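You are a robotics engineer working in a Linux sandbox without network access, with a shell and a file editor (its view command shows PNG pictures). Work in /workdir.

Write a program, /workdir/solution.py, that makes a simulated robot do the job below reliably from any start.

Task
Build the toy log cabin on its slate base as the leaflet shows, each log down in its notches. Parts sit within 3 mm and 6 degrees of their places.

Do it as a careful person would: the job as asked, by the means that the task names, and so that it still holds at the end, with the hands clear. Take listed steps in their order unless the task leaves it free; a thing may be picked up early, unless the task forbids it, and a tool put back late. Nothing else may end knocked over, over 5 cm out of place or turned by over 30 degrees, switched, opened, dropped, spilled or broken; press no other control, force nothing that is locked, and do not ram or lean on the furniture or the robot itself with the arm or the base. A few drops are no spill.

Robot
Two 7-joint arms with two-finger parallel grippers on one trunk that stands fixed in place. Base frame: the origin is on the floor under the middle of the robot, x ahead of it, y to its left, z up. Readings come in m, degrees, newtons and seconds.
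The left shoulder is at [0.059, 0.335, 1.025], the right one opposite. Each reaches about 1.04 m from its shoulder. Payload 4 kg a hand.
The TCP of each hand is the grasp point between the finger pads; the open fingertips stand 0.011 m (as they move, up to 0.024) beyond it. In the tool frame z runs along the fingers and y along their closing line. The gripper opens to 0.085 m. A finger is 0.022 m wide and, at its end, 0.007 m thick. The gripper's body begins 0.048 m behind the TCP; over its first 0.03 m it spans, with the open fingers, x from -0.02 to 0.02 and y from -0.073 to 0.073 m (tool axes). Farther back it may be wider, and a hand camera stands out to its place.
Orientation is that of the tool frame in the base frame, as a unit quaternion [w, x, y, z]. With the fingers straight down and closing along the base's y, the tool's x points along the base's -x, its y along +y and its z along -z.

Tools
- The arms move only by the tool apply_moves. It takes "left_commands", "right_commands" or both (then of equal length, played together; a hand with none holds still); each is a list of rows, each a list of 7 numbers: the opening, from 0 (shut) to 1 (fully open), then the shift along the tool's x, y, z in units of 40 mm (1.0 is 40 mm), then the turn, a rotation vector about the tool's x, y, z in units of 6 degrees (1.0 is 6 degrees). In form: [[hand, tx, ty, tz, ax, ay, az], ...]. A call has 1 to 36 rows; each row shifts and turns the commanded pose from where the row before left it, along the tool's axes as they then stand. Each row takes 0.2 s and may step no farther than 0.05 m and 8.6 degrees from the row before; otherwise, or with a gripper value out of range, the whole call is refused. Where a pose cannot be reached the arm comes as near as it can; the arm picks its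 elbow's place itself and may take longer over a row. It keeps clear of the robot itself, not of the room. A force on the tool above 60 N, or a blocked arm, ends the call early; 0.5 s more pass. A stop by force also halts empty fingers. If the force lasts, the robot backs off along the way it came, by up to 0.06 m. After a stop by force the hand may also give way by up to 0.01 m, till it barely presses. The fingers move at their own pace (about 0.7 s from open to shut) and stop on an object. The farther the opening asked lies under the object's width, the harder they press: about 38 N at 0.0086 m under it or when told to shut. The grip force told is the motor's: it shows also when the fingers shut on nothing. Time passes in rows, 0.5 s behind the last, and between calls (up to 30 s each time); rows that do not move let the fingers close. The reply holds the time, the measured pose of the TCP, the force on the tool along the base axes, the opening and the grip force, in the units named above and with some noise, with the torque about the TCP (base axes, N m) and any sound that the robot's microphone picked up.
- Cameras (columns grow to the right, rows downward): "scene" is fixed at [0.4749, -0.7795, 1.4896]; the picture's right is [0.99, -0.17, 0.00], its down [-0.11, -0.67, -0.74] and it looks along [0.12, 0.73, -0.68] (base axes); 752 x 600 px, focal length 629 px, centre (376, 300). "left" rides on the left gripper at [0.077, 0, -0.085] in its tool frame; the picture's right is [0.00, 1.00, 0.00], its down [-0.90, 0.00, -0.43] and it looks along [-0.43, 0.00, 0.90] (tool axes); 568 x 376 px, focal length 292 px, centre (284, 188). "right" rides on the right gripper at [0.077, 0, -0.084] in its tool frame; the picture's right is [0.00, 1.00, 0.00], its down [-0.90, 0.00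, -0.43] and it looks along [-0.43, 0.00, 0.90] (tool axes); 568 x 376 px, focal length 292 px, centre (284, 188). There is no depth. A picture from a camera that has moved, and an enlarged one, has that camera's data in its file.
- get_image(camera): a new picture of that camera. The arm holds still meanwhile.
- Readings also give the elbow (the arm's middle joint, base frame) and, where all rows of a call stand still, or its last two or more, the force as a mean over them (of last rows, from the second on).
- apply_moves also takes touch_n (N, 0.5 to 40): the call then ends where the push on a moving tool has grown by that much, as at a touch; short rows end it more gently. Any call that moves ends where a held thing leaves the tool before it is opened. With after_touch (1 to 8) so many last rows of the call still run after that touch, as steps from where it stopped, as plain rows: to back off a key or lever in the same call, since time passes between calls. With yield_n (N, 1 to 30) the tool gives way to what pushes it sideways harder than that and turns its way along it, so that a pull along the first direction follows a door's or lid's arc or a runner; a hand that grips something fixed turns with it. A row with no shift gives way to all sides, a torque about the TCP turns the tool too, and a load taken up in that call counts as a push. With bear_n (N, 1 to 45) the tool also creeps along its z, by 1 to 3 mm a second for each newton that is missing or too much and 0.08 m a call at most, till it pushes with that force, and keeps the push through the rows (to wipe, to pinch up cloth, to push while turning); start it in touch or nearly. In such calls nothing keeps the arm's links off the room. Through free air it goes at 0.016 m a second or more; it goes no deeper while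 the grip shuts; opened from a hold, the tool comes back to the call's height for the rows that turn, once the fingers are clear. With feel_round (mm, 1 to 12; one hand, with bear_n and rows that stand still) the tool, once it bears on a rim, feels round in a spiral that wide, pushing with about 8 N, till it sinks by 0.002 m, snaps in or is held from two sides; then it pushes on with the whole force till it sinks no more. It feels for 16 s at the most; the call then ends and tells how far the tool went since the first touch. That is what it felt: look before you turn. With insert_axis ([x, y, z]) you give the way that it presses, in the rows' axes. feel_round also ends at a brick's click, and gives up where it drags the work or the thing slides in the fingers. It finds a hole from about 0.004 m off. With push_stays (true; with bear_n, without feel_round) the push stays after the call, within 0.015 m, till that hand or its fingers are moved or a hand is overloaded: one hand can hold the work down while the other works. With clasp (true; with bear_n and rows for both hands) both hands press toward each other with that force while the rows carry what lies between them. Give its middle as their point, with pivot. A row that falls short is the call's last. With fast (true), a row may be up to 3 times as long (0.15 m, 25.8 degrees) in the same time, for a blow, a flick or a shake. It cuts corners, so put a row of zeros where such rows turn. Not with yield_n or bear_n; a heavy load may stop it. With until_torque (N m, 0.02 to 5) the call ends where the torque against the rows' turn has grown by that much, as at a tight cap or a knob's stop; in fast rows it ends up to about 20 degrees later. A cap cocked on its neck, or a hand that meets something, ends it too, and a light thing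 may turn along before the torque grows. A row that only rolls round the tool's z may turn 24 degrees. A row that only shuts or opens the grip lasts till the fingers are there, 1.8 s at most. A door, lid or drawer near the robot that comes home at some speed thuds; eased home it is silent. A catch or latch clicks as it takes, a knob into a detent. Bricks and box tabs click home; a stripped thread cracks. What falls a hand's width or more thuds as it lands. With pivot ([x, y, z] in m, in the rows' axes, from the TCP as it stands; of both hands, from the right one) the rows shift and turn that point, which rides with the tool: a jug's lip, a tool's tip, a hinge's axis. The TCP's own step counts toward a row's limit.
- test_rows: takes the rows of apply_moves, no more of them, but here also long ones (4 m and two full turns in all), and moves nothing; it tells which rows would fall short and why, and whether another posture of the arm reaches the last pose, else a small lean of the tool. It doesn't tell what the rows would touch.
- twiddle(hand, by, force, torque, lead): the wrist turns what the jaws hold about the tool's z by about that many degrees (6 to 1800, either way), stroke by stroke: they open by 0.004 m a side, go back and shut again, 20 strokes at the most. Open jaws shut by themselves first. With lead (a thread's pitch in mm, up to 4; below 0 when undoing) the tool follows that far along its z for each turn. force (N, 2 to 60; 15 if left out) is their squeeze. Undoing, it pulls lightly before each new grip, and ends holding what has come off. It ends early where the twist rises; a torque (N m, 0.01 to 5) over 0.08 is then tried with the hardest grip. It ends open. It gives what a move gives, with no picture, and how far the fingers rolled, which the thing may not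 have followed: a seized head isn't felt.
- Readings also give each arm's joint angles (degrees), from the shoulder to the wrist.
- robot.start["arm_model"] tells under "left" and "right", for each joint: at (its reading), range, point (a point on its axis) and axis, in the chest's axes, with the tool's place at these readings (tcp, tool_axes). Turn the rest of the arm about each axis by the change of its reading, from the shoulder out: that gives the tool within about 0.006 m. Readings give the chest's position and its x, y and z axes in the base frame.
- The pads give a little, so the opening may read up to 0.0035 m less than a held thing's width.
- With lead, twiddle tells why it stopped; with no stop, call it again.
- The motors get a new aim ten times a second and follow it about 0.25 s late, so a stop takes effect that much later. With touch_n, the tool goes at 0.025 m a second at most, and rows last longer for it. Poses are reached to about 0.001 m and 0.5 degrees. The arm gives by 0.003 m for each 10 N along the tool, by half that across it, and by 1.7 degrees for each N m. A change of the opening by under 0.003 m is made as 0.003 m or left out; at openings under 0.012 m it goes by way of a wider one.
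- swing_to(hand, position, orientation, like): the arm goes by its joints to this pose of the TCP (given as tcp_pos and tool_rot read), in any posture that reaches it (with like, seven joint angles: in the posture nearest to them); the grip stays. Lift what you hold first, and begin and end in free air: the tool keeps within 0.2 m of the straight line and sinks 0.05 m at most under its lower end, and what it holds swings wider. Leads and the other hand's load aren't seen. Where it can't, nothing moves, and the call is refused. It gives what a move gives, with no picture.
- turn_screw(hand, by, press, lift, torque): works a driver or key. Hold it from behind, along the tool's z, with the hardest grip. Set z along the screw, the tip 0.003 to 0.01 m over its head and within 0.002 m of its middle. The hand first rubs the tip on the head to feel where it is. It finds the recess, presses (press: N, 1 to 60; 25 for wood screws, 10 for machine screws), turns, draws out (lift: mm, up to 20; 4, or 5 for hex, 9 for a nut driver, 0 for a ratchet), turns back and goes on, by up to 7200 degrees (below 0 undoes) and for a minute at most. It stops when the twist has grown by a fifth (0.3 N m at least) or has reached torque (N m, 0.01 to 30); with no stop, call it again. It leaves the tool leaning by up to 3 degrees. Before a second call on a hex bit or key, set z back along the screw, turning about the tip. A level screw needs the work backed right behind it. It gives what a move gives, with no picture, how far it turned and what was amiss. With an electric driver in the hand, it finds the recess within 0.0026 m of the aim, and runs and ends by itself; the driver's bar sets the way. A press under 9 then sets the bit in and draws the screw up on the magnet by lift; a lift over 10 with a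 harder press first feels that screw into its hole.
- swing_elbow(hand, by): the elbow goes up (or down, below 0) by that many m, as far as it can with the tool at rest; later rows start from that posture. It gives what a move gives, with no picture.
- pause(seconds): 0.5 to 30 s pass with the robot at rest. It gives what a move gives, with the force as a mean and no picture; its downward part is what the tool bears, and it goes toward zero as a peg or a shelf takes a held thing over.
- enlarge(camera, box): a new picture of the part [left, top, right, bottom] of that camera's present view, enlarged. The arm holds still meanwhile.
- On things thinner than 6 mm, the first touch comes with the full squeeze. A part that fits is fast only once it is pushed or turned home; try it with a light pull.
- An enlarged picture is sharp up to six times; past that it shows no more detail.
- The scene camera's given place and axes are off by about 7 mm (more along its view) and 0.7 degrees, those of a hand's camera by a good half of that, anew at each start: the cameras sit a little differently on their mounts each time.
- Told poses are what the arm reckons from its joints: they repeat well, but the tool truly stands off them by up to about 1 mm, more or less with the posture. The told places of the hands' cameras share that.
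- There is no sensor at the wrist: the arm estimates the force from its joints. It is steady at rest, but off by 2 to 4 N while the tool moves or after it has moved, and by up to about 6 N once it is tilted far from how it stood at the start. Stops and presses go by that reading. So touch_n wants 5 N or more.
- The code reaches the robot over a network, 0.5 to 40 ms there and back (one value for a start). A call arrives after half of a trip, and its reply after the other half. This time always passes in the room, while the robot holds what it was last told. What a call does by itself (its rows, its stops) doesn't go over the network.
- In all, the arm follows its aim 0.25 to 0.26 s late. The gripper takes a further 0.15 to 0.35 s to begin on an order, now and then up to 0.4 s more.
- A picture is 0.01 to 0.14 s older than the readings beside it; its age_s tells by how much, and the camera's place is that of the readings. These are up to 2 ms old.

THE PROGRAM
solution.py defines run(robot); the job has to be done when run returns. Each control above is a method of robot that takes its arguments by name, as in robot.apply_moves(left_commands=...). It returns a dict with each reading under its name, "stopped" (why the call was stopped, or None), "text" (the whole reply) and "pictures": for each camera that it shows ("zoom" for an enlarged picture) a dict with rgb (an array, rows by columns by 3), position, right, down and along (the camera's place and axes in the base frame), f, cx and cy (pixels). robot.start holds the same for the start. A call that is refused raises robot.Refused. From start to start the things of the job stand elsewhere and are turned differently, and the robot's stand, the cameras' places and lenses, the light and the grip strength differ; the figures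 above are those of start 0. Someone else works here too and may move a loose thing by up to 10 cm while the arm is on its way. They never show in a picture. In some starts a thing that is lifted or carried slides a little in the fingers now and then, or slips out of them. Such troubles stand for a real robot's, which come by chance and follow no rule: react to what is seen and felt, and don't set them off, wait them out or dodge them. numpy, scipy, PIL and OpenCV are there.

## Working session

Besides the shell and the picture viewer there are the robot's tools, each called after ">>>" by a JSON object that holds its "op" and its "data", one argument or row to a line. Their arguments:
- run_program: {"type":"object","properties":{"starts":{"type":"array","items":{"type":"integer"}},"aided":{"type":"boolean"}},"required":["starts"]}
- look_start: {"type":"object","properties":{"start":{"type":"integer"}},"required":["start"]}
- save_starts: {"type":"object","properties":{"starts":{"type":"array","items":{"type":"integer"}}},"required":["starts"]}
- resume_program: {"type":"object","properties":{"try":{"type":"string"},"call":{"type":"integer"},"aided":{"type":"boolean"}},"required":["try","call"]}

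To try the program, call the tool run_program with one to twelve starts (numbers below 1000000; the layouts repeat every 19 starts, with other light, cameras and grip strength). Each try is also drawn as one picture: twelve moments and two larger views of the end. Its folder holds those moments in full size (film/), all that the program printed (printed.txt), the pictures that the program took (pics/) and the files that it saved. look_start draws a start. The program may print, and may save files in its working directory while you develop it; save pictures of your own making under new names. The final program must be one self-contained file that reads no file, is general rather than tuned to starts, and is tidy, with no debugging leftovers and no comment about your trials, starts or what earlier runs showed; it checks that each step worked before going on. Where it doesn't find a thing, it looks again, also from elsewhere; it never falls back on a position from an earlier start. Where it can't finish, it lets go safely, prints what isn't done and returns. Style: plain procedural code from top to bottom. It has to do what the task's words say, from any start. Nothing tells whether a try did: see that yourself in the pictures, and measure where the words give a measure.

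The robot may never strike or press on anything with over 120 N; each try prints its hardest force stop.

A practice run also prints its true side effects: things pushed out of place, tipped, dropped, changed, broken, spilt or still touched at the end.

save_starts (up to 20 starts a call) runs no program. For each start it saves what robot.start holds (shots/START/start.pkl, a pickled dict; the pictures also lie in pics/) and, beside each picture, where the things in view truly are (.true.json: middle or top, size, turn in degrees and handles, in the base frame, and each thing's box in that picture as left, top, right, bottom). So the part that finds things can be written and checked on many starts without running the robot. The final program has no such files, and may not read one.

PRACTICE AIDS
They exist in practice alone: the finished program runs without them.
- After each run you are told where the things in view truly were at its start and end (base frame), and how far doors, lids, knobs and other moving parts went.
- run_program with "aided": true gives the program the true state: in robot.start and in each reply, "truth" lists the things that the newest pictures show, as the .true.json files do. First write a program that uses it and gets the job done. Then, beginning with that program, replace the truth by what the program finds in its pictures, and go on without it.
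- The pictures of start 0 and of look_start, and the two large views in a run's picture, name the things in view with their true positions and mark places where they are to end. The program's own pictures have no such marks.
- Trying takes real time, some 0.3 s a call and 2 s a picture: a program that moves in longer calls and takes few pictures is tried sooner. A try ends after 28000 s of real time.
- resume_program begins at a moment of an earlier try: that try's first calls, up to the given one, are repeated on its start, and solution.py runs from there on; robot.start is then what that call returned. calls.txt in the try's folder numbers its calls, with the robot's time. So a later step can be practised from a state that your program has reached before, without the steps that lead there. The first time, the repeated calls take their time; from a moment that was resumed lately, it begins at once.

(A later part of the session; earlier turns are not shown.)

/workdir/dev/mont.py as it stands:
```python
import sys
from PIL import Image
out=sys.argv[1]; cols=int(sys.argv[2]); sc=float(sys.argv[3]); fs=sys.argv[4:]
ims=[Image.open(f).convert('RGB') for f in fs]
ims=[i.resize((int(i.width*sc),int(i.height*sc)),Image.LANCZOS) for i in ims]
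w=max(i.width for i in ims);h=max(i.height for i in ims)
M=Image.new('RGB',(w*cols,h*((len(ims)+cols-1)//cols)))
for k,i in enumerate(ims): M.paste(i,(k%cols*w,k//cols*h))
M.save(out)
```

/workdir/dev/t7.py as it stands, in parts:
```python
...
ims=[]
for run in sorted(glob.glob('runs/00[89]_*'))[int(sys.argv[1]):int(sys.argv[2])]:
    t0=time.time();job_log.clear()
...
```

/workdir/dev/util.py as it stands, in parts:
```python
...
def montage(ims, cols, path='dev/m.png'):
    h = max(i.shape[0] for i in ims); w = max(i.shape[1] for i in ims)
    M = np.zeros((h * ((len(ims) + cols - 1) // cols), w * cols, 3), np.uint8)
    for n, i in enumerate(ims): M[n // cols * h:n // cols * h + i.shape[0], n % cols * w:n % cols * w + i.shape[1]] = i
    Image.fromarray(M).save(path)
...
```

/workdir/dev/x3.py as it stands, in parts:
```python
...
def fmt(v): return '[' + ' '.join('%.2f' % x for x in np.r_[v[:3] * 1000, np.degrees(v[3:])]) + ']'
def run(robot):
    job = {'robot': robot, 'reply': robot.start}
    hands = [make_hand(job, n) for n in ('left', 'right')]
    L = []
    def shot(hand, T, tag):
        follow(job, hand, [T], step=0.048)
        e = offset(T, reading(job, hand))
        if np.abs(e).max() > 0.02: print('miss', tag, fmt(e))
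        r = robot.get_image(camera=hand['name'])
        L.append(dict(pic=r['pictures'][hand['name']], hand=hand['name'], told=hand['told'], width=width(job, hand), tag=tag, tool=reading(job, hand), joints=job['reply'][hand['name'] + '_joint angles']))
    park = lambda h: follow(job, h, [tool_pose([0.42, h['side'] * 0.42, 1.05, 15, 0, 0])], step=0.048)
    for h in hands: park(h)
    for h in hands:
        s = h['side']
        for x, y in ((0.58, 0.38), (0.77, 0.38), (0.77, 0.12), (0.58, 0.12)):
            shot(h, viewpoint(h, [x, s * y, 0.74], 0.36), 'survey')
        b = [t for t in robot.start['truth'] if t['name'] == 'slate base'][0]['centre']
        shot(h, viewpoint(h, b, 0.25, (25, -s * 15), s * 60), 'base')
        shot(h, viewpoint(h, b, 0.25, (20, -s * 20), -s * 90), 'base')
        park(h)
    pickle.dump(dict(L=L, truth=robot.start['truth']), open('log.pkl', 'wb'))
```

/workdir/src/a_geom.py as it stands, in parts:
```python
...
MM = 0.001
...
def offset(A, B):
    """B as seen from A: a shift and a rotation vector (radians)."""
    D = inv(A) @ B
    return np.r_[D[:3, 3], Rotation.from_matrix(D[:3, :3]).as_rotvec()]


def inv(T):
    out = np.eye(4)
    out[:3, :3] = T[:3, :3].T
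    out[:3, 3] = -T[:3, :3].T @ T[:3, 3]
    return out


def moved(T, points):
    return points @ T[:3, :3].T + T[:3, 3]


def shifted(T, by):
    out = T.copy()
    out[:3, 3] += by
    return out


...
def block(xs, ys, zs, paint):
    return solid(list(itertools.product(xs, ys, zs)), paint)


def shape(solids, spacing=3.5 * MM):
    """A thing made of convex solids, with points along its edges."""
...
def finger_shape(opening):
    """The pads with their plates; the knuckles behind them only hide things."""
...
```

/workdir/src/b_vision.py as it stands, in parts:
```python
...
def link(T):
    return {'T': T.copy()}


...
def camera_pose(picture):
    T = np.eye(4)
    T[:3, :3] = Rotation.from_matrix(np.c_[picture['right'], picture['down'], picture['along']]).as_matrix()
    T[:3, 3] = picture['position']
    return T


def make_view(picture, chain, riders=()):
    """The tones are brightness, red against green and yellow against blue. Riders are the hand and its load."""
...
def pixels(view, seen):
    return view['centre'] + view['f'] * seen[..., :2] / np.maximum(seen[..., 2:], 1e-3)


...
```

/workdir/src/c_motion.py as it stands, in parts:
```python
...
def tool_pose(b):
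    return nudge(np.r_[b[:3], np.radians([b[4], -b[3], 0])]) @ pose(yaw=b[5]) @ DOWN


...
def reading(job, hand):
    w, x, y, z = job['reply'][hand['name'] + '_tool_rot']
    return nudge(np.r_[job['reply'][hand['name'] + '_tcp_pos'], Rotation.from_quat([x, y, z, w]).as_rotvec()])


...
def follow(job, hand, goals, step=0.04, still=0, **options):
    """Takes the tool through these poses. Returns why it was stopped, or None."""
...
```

View /workdir/dev/m.png

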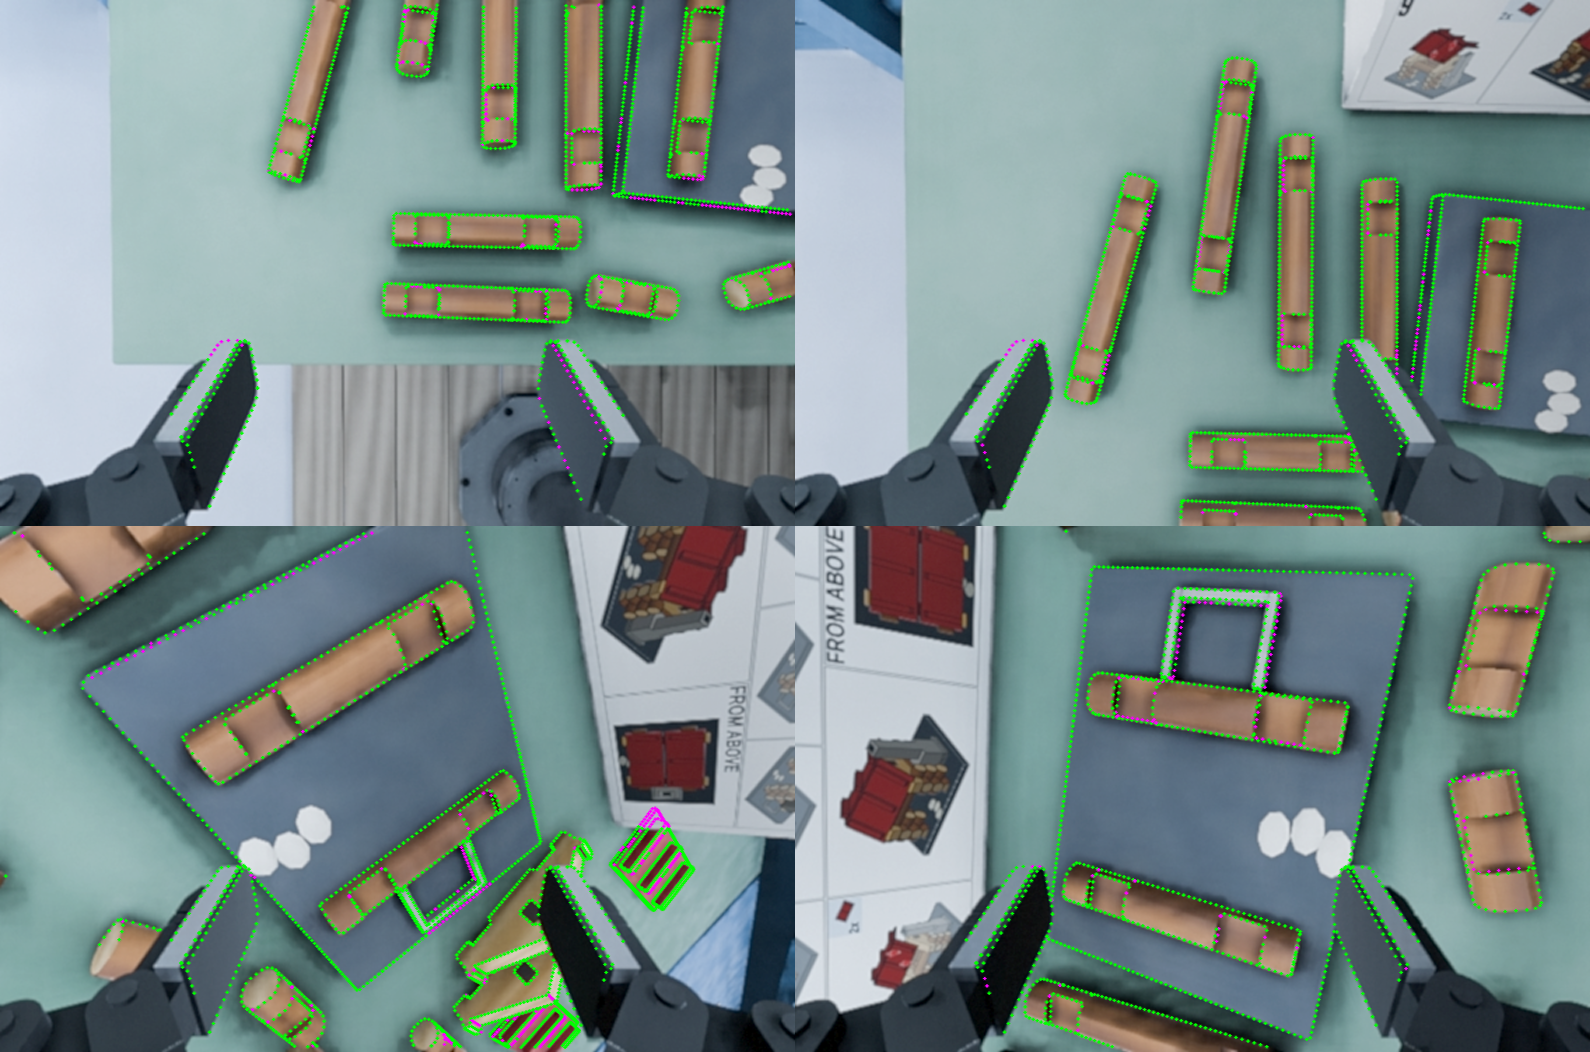

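```bash
cd /workdir && python3 - <<'EOF'
s=open('dev/x3.py').read()
s=s.replace("follow(job, hand, [T], step=0.048)\n","follow(job, hand, [T], step=0.048, still=4)\n")
s=s.replace("    pickle.dump(","""    h = hands[1]
    T = tool_pose([0.62, -0.58, 0.80, 10, 0, 0]); follow(job, h, [shifted(T, [0, 0, .2]), T])
    F = lambda tag, A: print(tag, fmt(offset(A, reading(job, h))), job['reply']['stopped'], job['reply']['right_contact_force'])
    F('hover', T); h['opening'] = 0.02
    follow(job, h, [], still=5)
    follow(job, h, [shifted(T, [0, 0, -0.05])], touch_n=6); F('touch', T); print(job['reply']['text'][:600]); A = reading(job, h)
    follow(job, h, [], still=2); F('still', A)
    follow(job, h, [shifted(A, [0, 0, -0.003])]); F('press3', A)
    follow(job, h, [], still=2); F('still', A)
    follow(job, h, [], still=2); F('still', A)
    job['reply'] = robot.apply_moves(right_commands=[[0.02 / 0.085, 0, 0, -0.5, 0, 0, 0]]); F('back20', A); h['aim'] = reading(job, h)
    T = tool_pose([0.8, -0.5, 0.95, 0, 0, 0]); follow(job, h, [tool_pose([0.7, -0.5, 0.95, 0, 0, 0])]); A = h['aim']
    follow(job, h, [shifted(T, [0.05, 0, 0])]); F('far', A); print(job['reply']['text'][:300])
    job['reply'] = robot.apply_moves(right_commands=[[0.02 / 0.085, -0.75, 0, 0, 0, 0, 0]] * 5); F('back150', A); h['aim'] = reading(job, h)
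    follow(job, h, [tool_pose([0.6, -0.35, 1.0, 0, 0, 0])]); h['opening'] = 0.085; follow(job, h, [], still=5)
    for spin in (0, 90):
        follow(job, h, [tool_pose([0.57, -0.35, 1.06, 0, 45, spin])], still=2)
        robot.enlarge(camera='scene', box=[100, 0, 700, 480])
        print(reading(job, h).round(4).tolist())
    pickle.dump(""")
open('dev/x4.py','w').write(s)
EOF
cat src/a_geom.py src/b_vision.py src/c_motion.py dev/x4.py > solution.py; python3 -c "
import pickle
print([l['pic'].get('age_s') for l in pickle.load(open('runs/009_start8/log.pkl','rb'))['L']])"
```

```text
[0.094, 0.107, 0.119, 0.114, 0.115, 0.102, 0.119, 0.098, 0.087, 0.115, 0.091, 0.095]
```

>>> {"op": "run_program", "data": {
  "starts": [8],
  "aided": true
}}

```text
start 8: the program ran to its end; ended at 82 s after 45 calls; force stops 0; side effects: none; picture: runs/010_start8/film.png
truly, at the start (base frame, m): slate base middle [0.721, 0.052, 0.754], turned -96.0 degrees; long log middle [0.75, 0.452, 0.752], turned -16.0 degrees; stub log middle [0.552, 0.182, 0.752], turned -100.0 degrees; stub log middle [0.563, 0.062, 0.752], turned -74.0 degrees; short log middle [0.548, 0.316, 0.752], turned -92.0 degrees; short log middle [0.609, 0.308, 0.752], turned -91.0 degrees; long log middle [0.844, 0.355, 0.752], turned -8.0 degrees; stub log middle [0.572, -0.032, 0.752], turned -97.0 degrees; stub log middle [0.542, -0.114, 0.752], turned -96.0 degrees; short log middle [0.564, -0.261, 0.752], turned -87.0 degrees; short log middle [0.615, -0.265, 0.752], turned -91.0 degrees; long log middle [0.78, 0.294, 0.752], turned -1.0 degrees; long log middle [0.743, 0.223, 0.752], turned 0.0 degrees; gable middle [0.763, -0.147, 0.768], turned 11.0 degrees; gable middle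 [0.728, -0.218, 0.768], turned 7.0 degrees; chimney middle [0.57, -0.424, 0.811], turned 18.0 degrees
truly, at the end (base frame, m): slate base middle [0.721, 0.052, 0.754], turned -96.0 degrees; long log middle [0.75, 0.452, 0.752], turned -16.0 degrees; stub log middle [0.552, 0.182, 0.752], turned -100.0 degrees; stub log middle [0.563, 0.062, 0.752], turned -74.0 degrees; short log middle [0.548, 0.316, 0.752], turned -92.0 degrees; short log middle [0.609, 0.308, 0.752], turned -91.0 degrees; long log middle [0.844, 0.355, 0.752], turned -8.0 degrees; stub log middle [0.572, -0.032, 0.752], turned -97.0 degrees; stub log middle [0.542, -0.114, 0.752], turned -96.0 degrees; short log middle [0.564, -0.261, 0.752], turned -87.0 degrees; short log middle [0.615, -0.265, 0.752], turned -91.0 degrees; long log middle [0.78, 0.294, 0.752], turned -1.0 degrees; long log middle [0.743, 0.223, 0.752], turned 0.0 degrees; gable middle [0.763, -0.147, 0.768], turned 11.0 degrees; gable middle [0.728, -0.218, 0.768], turned 7.0 degrees; chimney middle [0.57, -0.424, 0.811], turned 18.0 degrees
hover [-0.01 0.00 -0.51 0.03 0.10 -0.34] None [-2.8, 0.1, -0.2]
touch [-6.68 0.60 33.85 0.03 0.10 -0.34] stopped in row 2 (right hand): the force on the tool changed by as much as was asked; the commanded pose now lies on the row's line, as far along as the tool got [-2.1, 0.1, 3.3]
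t: 61.4
left_tcp_pos: [0.4201, 0.4199, 1.0496]
left_tool_rot: [0.0, 0.991, -0.001, 0.132]
left_contact_force: [-0.7, 0.0, -0.8]
left_torque: [-0.1, -0.17, -0.08]
left_gripper_width: 0.0852
left_grip_force: 0.0
left_joint angles: [-47.3, -0.1, -28.8, 108.1, -5.7, 57.6, 20.9]
left_elbow: [0.0531, 0.3323, 1.446]
right_tcp_pos: [0.6193, -0.5806, 0.7655]
right_tool_rot: [0.0, 0.996, 0.003, 0.088]
right_contact_force: [-2.1, 0.1, 3.3]
right_torque: [0.0, -0.17, -0.1]
right_gripper_width: 0.0199
right_grip_force: 0.0
right_joint angles: [-34.4, 53.4, -14.5, 80.0, 11.4, 38.9, 18.5]
right_elbow: [0.335
still [0.21 0.10 -0.06 -0.00 0.11 -0.00] None [-1.7, -0.1, 2.6]
press3 [0.29 0.20 0.05 -0.11 0.11 -0.01] None [-3.3, 0.7, 7.0]
still [0.29 0.20 0.05 -0.11 0.11 -0.01] None [-3.4, 0.8, 7.3]
still [0.29 0.20 0.05 -0.11 0.11 -0.01] None [-3.4, 0.7, 7.3]
back20 [-0.99 -0.51 -16.12 -0.01 -0.00 0.11] None [-1.9, 0.1, 0.6]
far [36.10 0.00 -0.60 -0.11 0.23 0.00] None [-2.7, -0.2, 0.8]
t: 68.5
left_tcp_pos: [0.42, 0.4199, 1.0497]
left_tool_rot: [0.0, 0.991, -0.001, 0.133]
left_contact_force: [-1.4, 0.3, -0.6]
left_torque: [-0.11, -0.23, -0.13]
left_gripper_width: 0.0852
left_grip_force: 0.1
left_joint angles: [-47.3, -0.1, -28.8, 108.1, -5.7, 57.6, 21.0]
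left_elbow: [0.0531, 0.331
back150 [-113.00 -0.30 0.20 -0.11 -0.00 0.11] None [-1.5, 1.3, 0.2]
[[1.0, 0.0008, 0.0018, 0.5691], [-0.0008, -0.7081, 0.7061, -0.3496], [0.0018, -0.7061, -0.7081, 1.0604], [0.0, 0.0, 0.0, 1.0]]
[[-0.0005, 1.0, 0.0013, 0.5686], [0.7071, -0.0005, 0.7071, -0.3499], [0.7071, 0.0013, -0.7071, 1.0602], [0.0, 0.0, 0.0, 1.0]]
```

```bash
cd /workdir && sed -i "s/runs\/00\[89\]_\*/runs\/0[01][089]_*/" dev/t7.py && python3 dev/t7.py 9 10 && python3 dev/t8.py 8; python3 dev/mont.py dev/m.png 2 1 runs/010_start8/pics/*zoom.png; ls runs/010_start8/pics/*zoom.png
```

```text
runs/010_start8 0.744 0.7399 18 5.1 6.1 ['[1.43 -0.69 -3.43 0.38 -0.46 0.09]', '[0.37 3.42 0.28 -0.29 -0.08 -0.09]'] ['[0.41 0.32 0.07 0.22 -0.21 -0.04]', '[0.28 -0.16 0.21 -0.06 -0.19 -0.09]']
    1.4/-0.1 1.8/0.2 1.6/0.1 0.9/0.4 2.2/-0.3 2.2/-0.3 2.4/-0.2 1.0/0.2 0.9/0.1 1.6/-0.0 1.1/0.2 2.1/0.4 1.8/-0.0 2.1/-0.2 1.1/-0.3 1.6/-0.4
8 2.6 0.7405 ['[1.43 -0.71 -3.59 0.34 -0.46 0.11]', '[0.51 3.56 0.10 -0.24 -0.13 -0.05]'] [291.7, 291.7] [0.0852, 0.0852, 0.0852, 0.0852, 0.0852, 0.0852, 0.0852, 0.0852, 0.0852, 0.0852, 0.0852, 0.0852]
   [0.46 0.07 0.28 0.02 0.03 -0.04] 0.87 0.87
   [0.04 0.16 0.36 0.04 0.01 -0.00] 0.93 0.93
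   [0.32 -0.14 0.08 0.02 0.04 -0.01] 0.93 0.88
   [0.46 0.08 -0.04 -0.04 0.03 -0.00] 0.91 0.90
   [-0.50 0.75 -0.17 -0.07 -0.02 0.00] 0.98 0.87
   [0.46 -1.20 -0.13 0.12 -0.07 0.01] 0.97 0.90
   [-0.42 -0.34 -0.14 0.03 0.01 0.01] 0.99 0.89
   [-0.35 -0.08 0.38 0.05 0.00 -0.00] 0.99 0.91
   [-0.62 -0.18 0.27 0.02 -0.00 -0.03] 0.96 0.95
   [-0.50 0.19 -0.01 0.01 -0.01 0.00] 0.96 0.91
   [-0.59 0.15 -0.35 0.01 -0.01 -0.03] 0.97 0.93
   [0.36 -0.71 0.00 -0.01 0.02 0.00] 0.95 0.97
    -1.4,-0.5 -1.3,-1.3 -1.1,-1.0 -0.4,-0.8 -1.2,-1.4 -1.0,-1.6 -1.8,-1.4 -0.8,-0.9 -0.3,-0.9 -1.2,-0.9 -0.8,-0.6 -1.4,-1.2 -1.1,-1.2 -1.3,-1.1 -1.2,-0.3 -1.2,-1.2
runs/010_start8/pics/056_zoom.png
runs/010_start8/pics/058_zoom.png
```

View /workdir/dev/m.png

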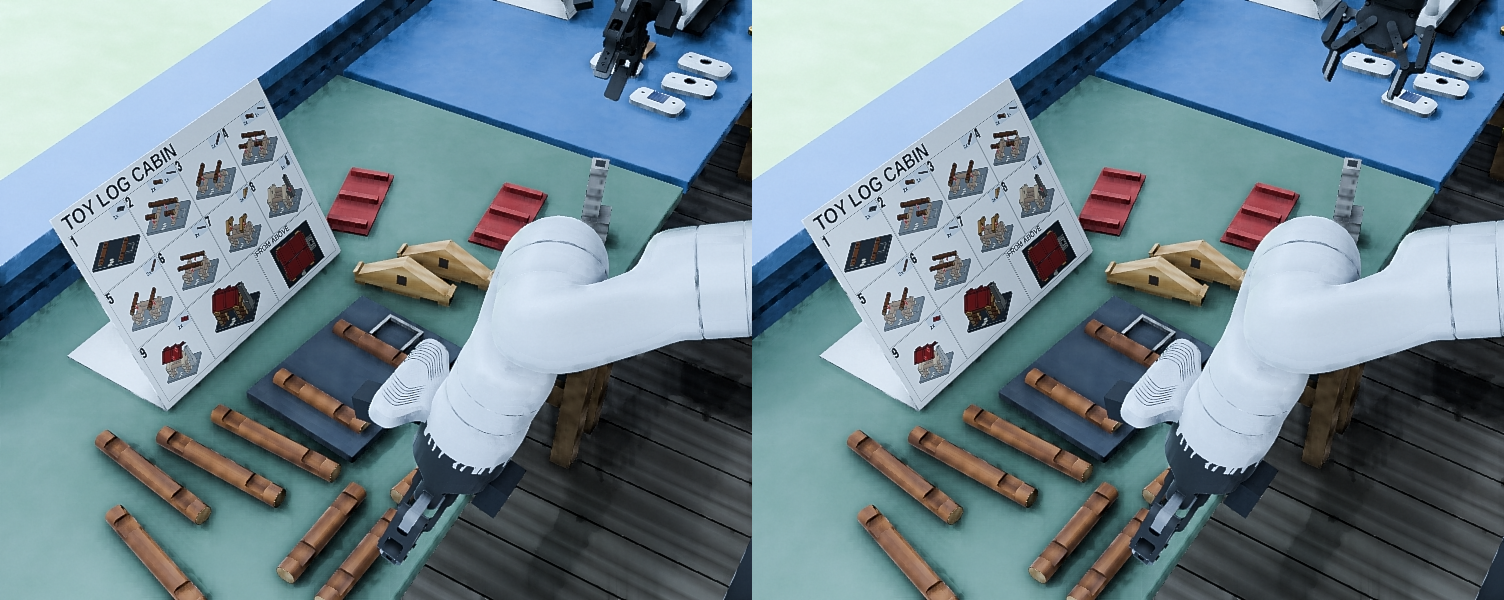

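```bash
cd /workdir && cat > dev/t9.py <<'EOF'
for f in ['src/a_geom.py','src/b_vision.py','src/c_motion.py','dev/util.py']: exec(open(f).read())
S=[block((-20,20),(-73,73),(-78,-48),'x'),block((-42,42),(-45,45),(-310,-78),'x'),block((62,95),(-22,22),(-112,-76),'x'),block((40,85),(-45,45),(-190,-125),'x'),block((-72,-40),(-22,22),(-135,-85),'x')]
ims=[]
def draw(pic,T,tip):
    v=make_view(pic,[link(camera_pose(pic))]);k=3
    im=cv2.resize((255*(pic['rgb']/255)**.6).astype(np.uint8),None,fx=k,fy=k,interpolation=cv2.INTER_CUBIC)
    C=inv(camera_pose(pic))@T
    for p in pixels(v,moved(C,np.vstack([shape(S,4*MM)['edges'][:,:3],finger_shape(.085)['edges'][::2,:3]]))): cv2.circle(im,tuple(int(x) for x in p*k),1,(255,255,0),-1)
    c=(pixels(v,moved(C,np.array([0,0,-.1])))*k).astype(int);c=np.maximum(c,330)
    ims.append(im[c[1]-330:c[1]+330,c[0]-260:c[0]+260])
for s in (0,3,5,8,11,14):
    d=pickle.load(open(f'shots/{s}/start.pkl','rb'));job={'reply':d}
    pic=d['pictures']['scene'];h='right' if pic['position'][1]<0 else 'left'
    draw(pic,reading(job,{'name':h}),0)
montage(ims,3)
EOF
python3 dev/t9.py
```

```text
(no output)
```

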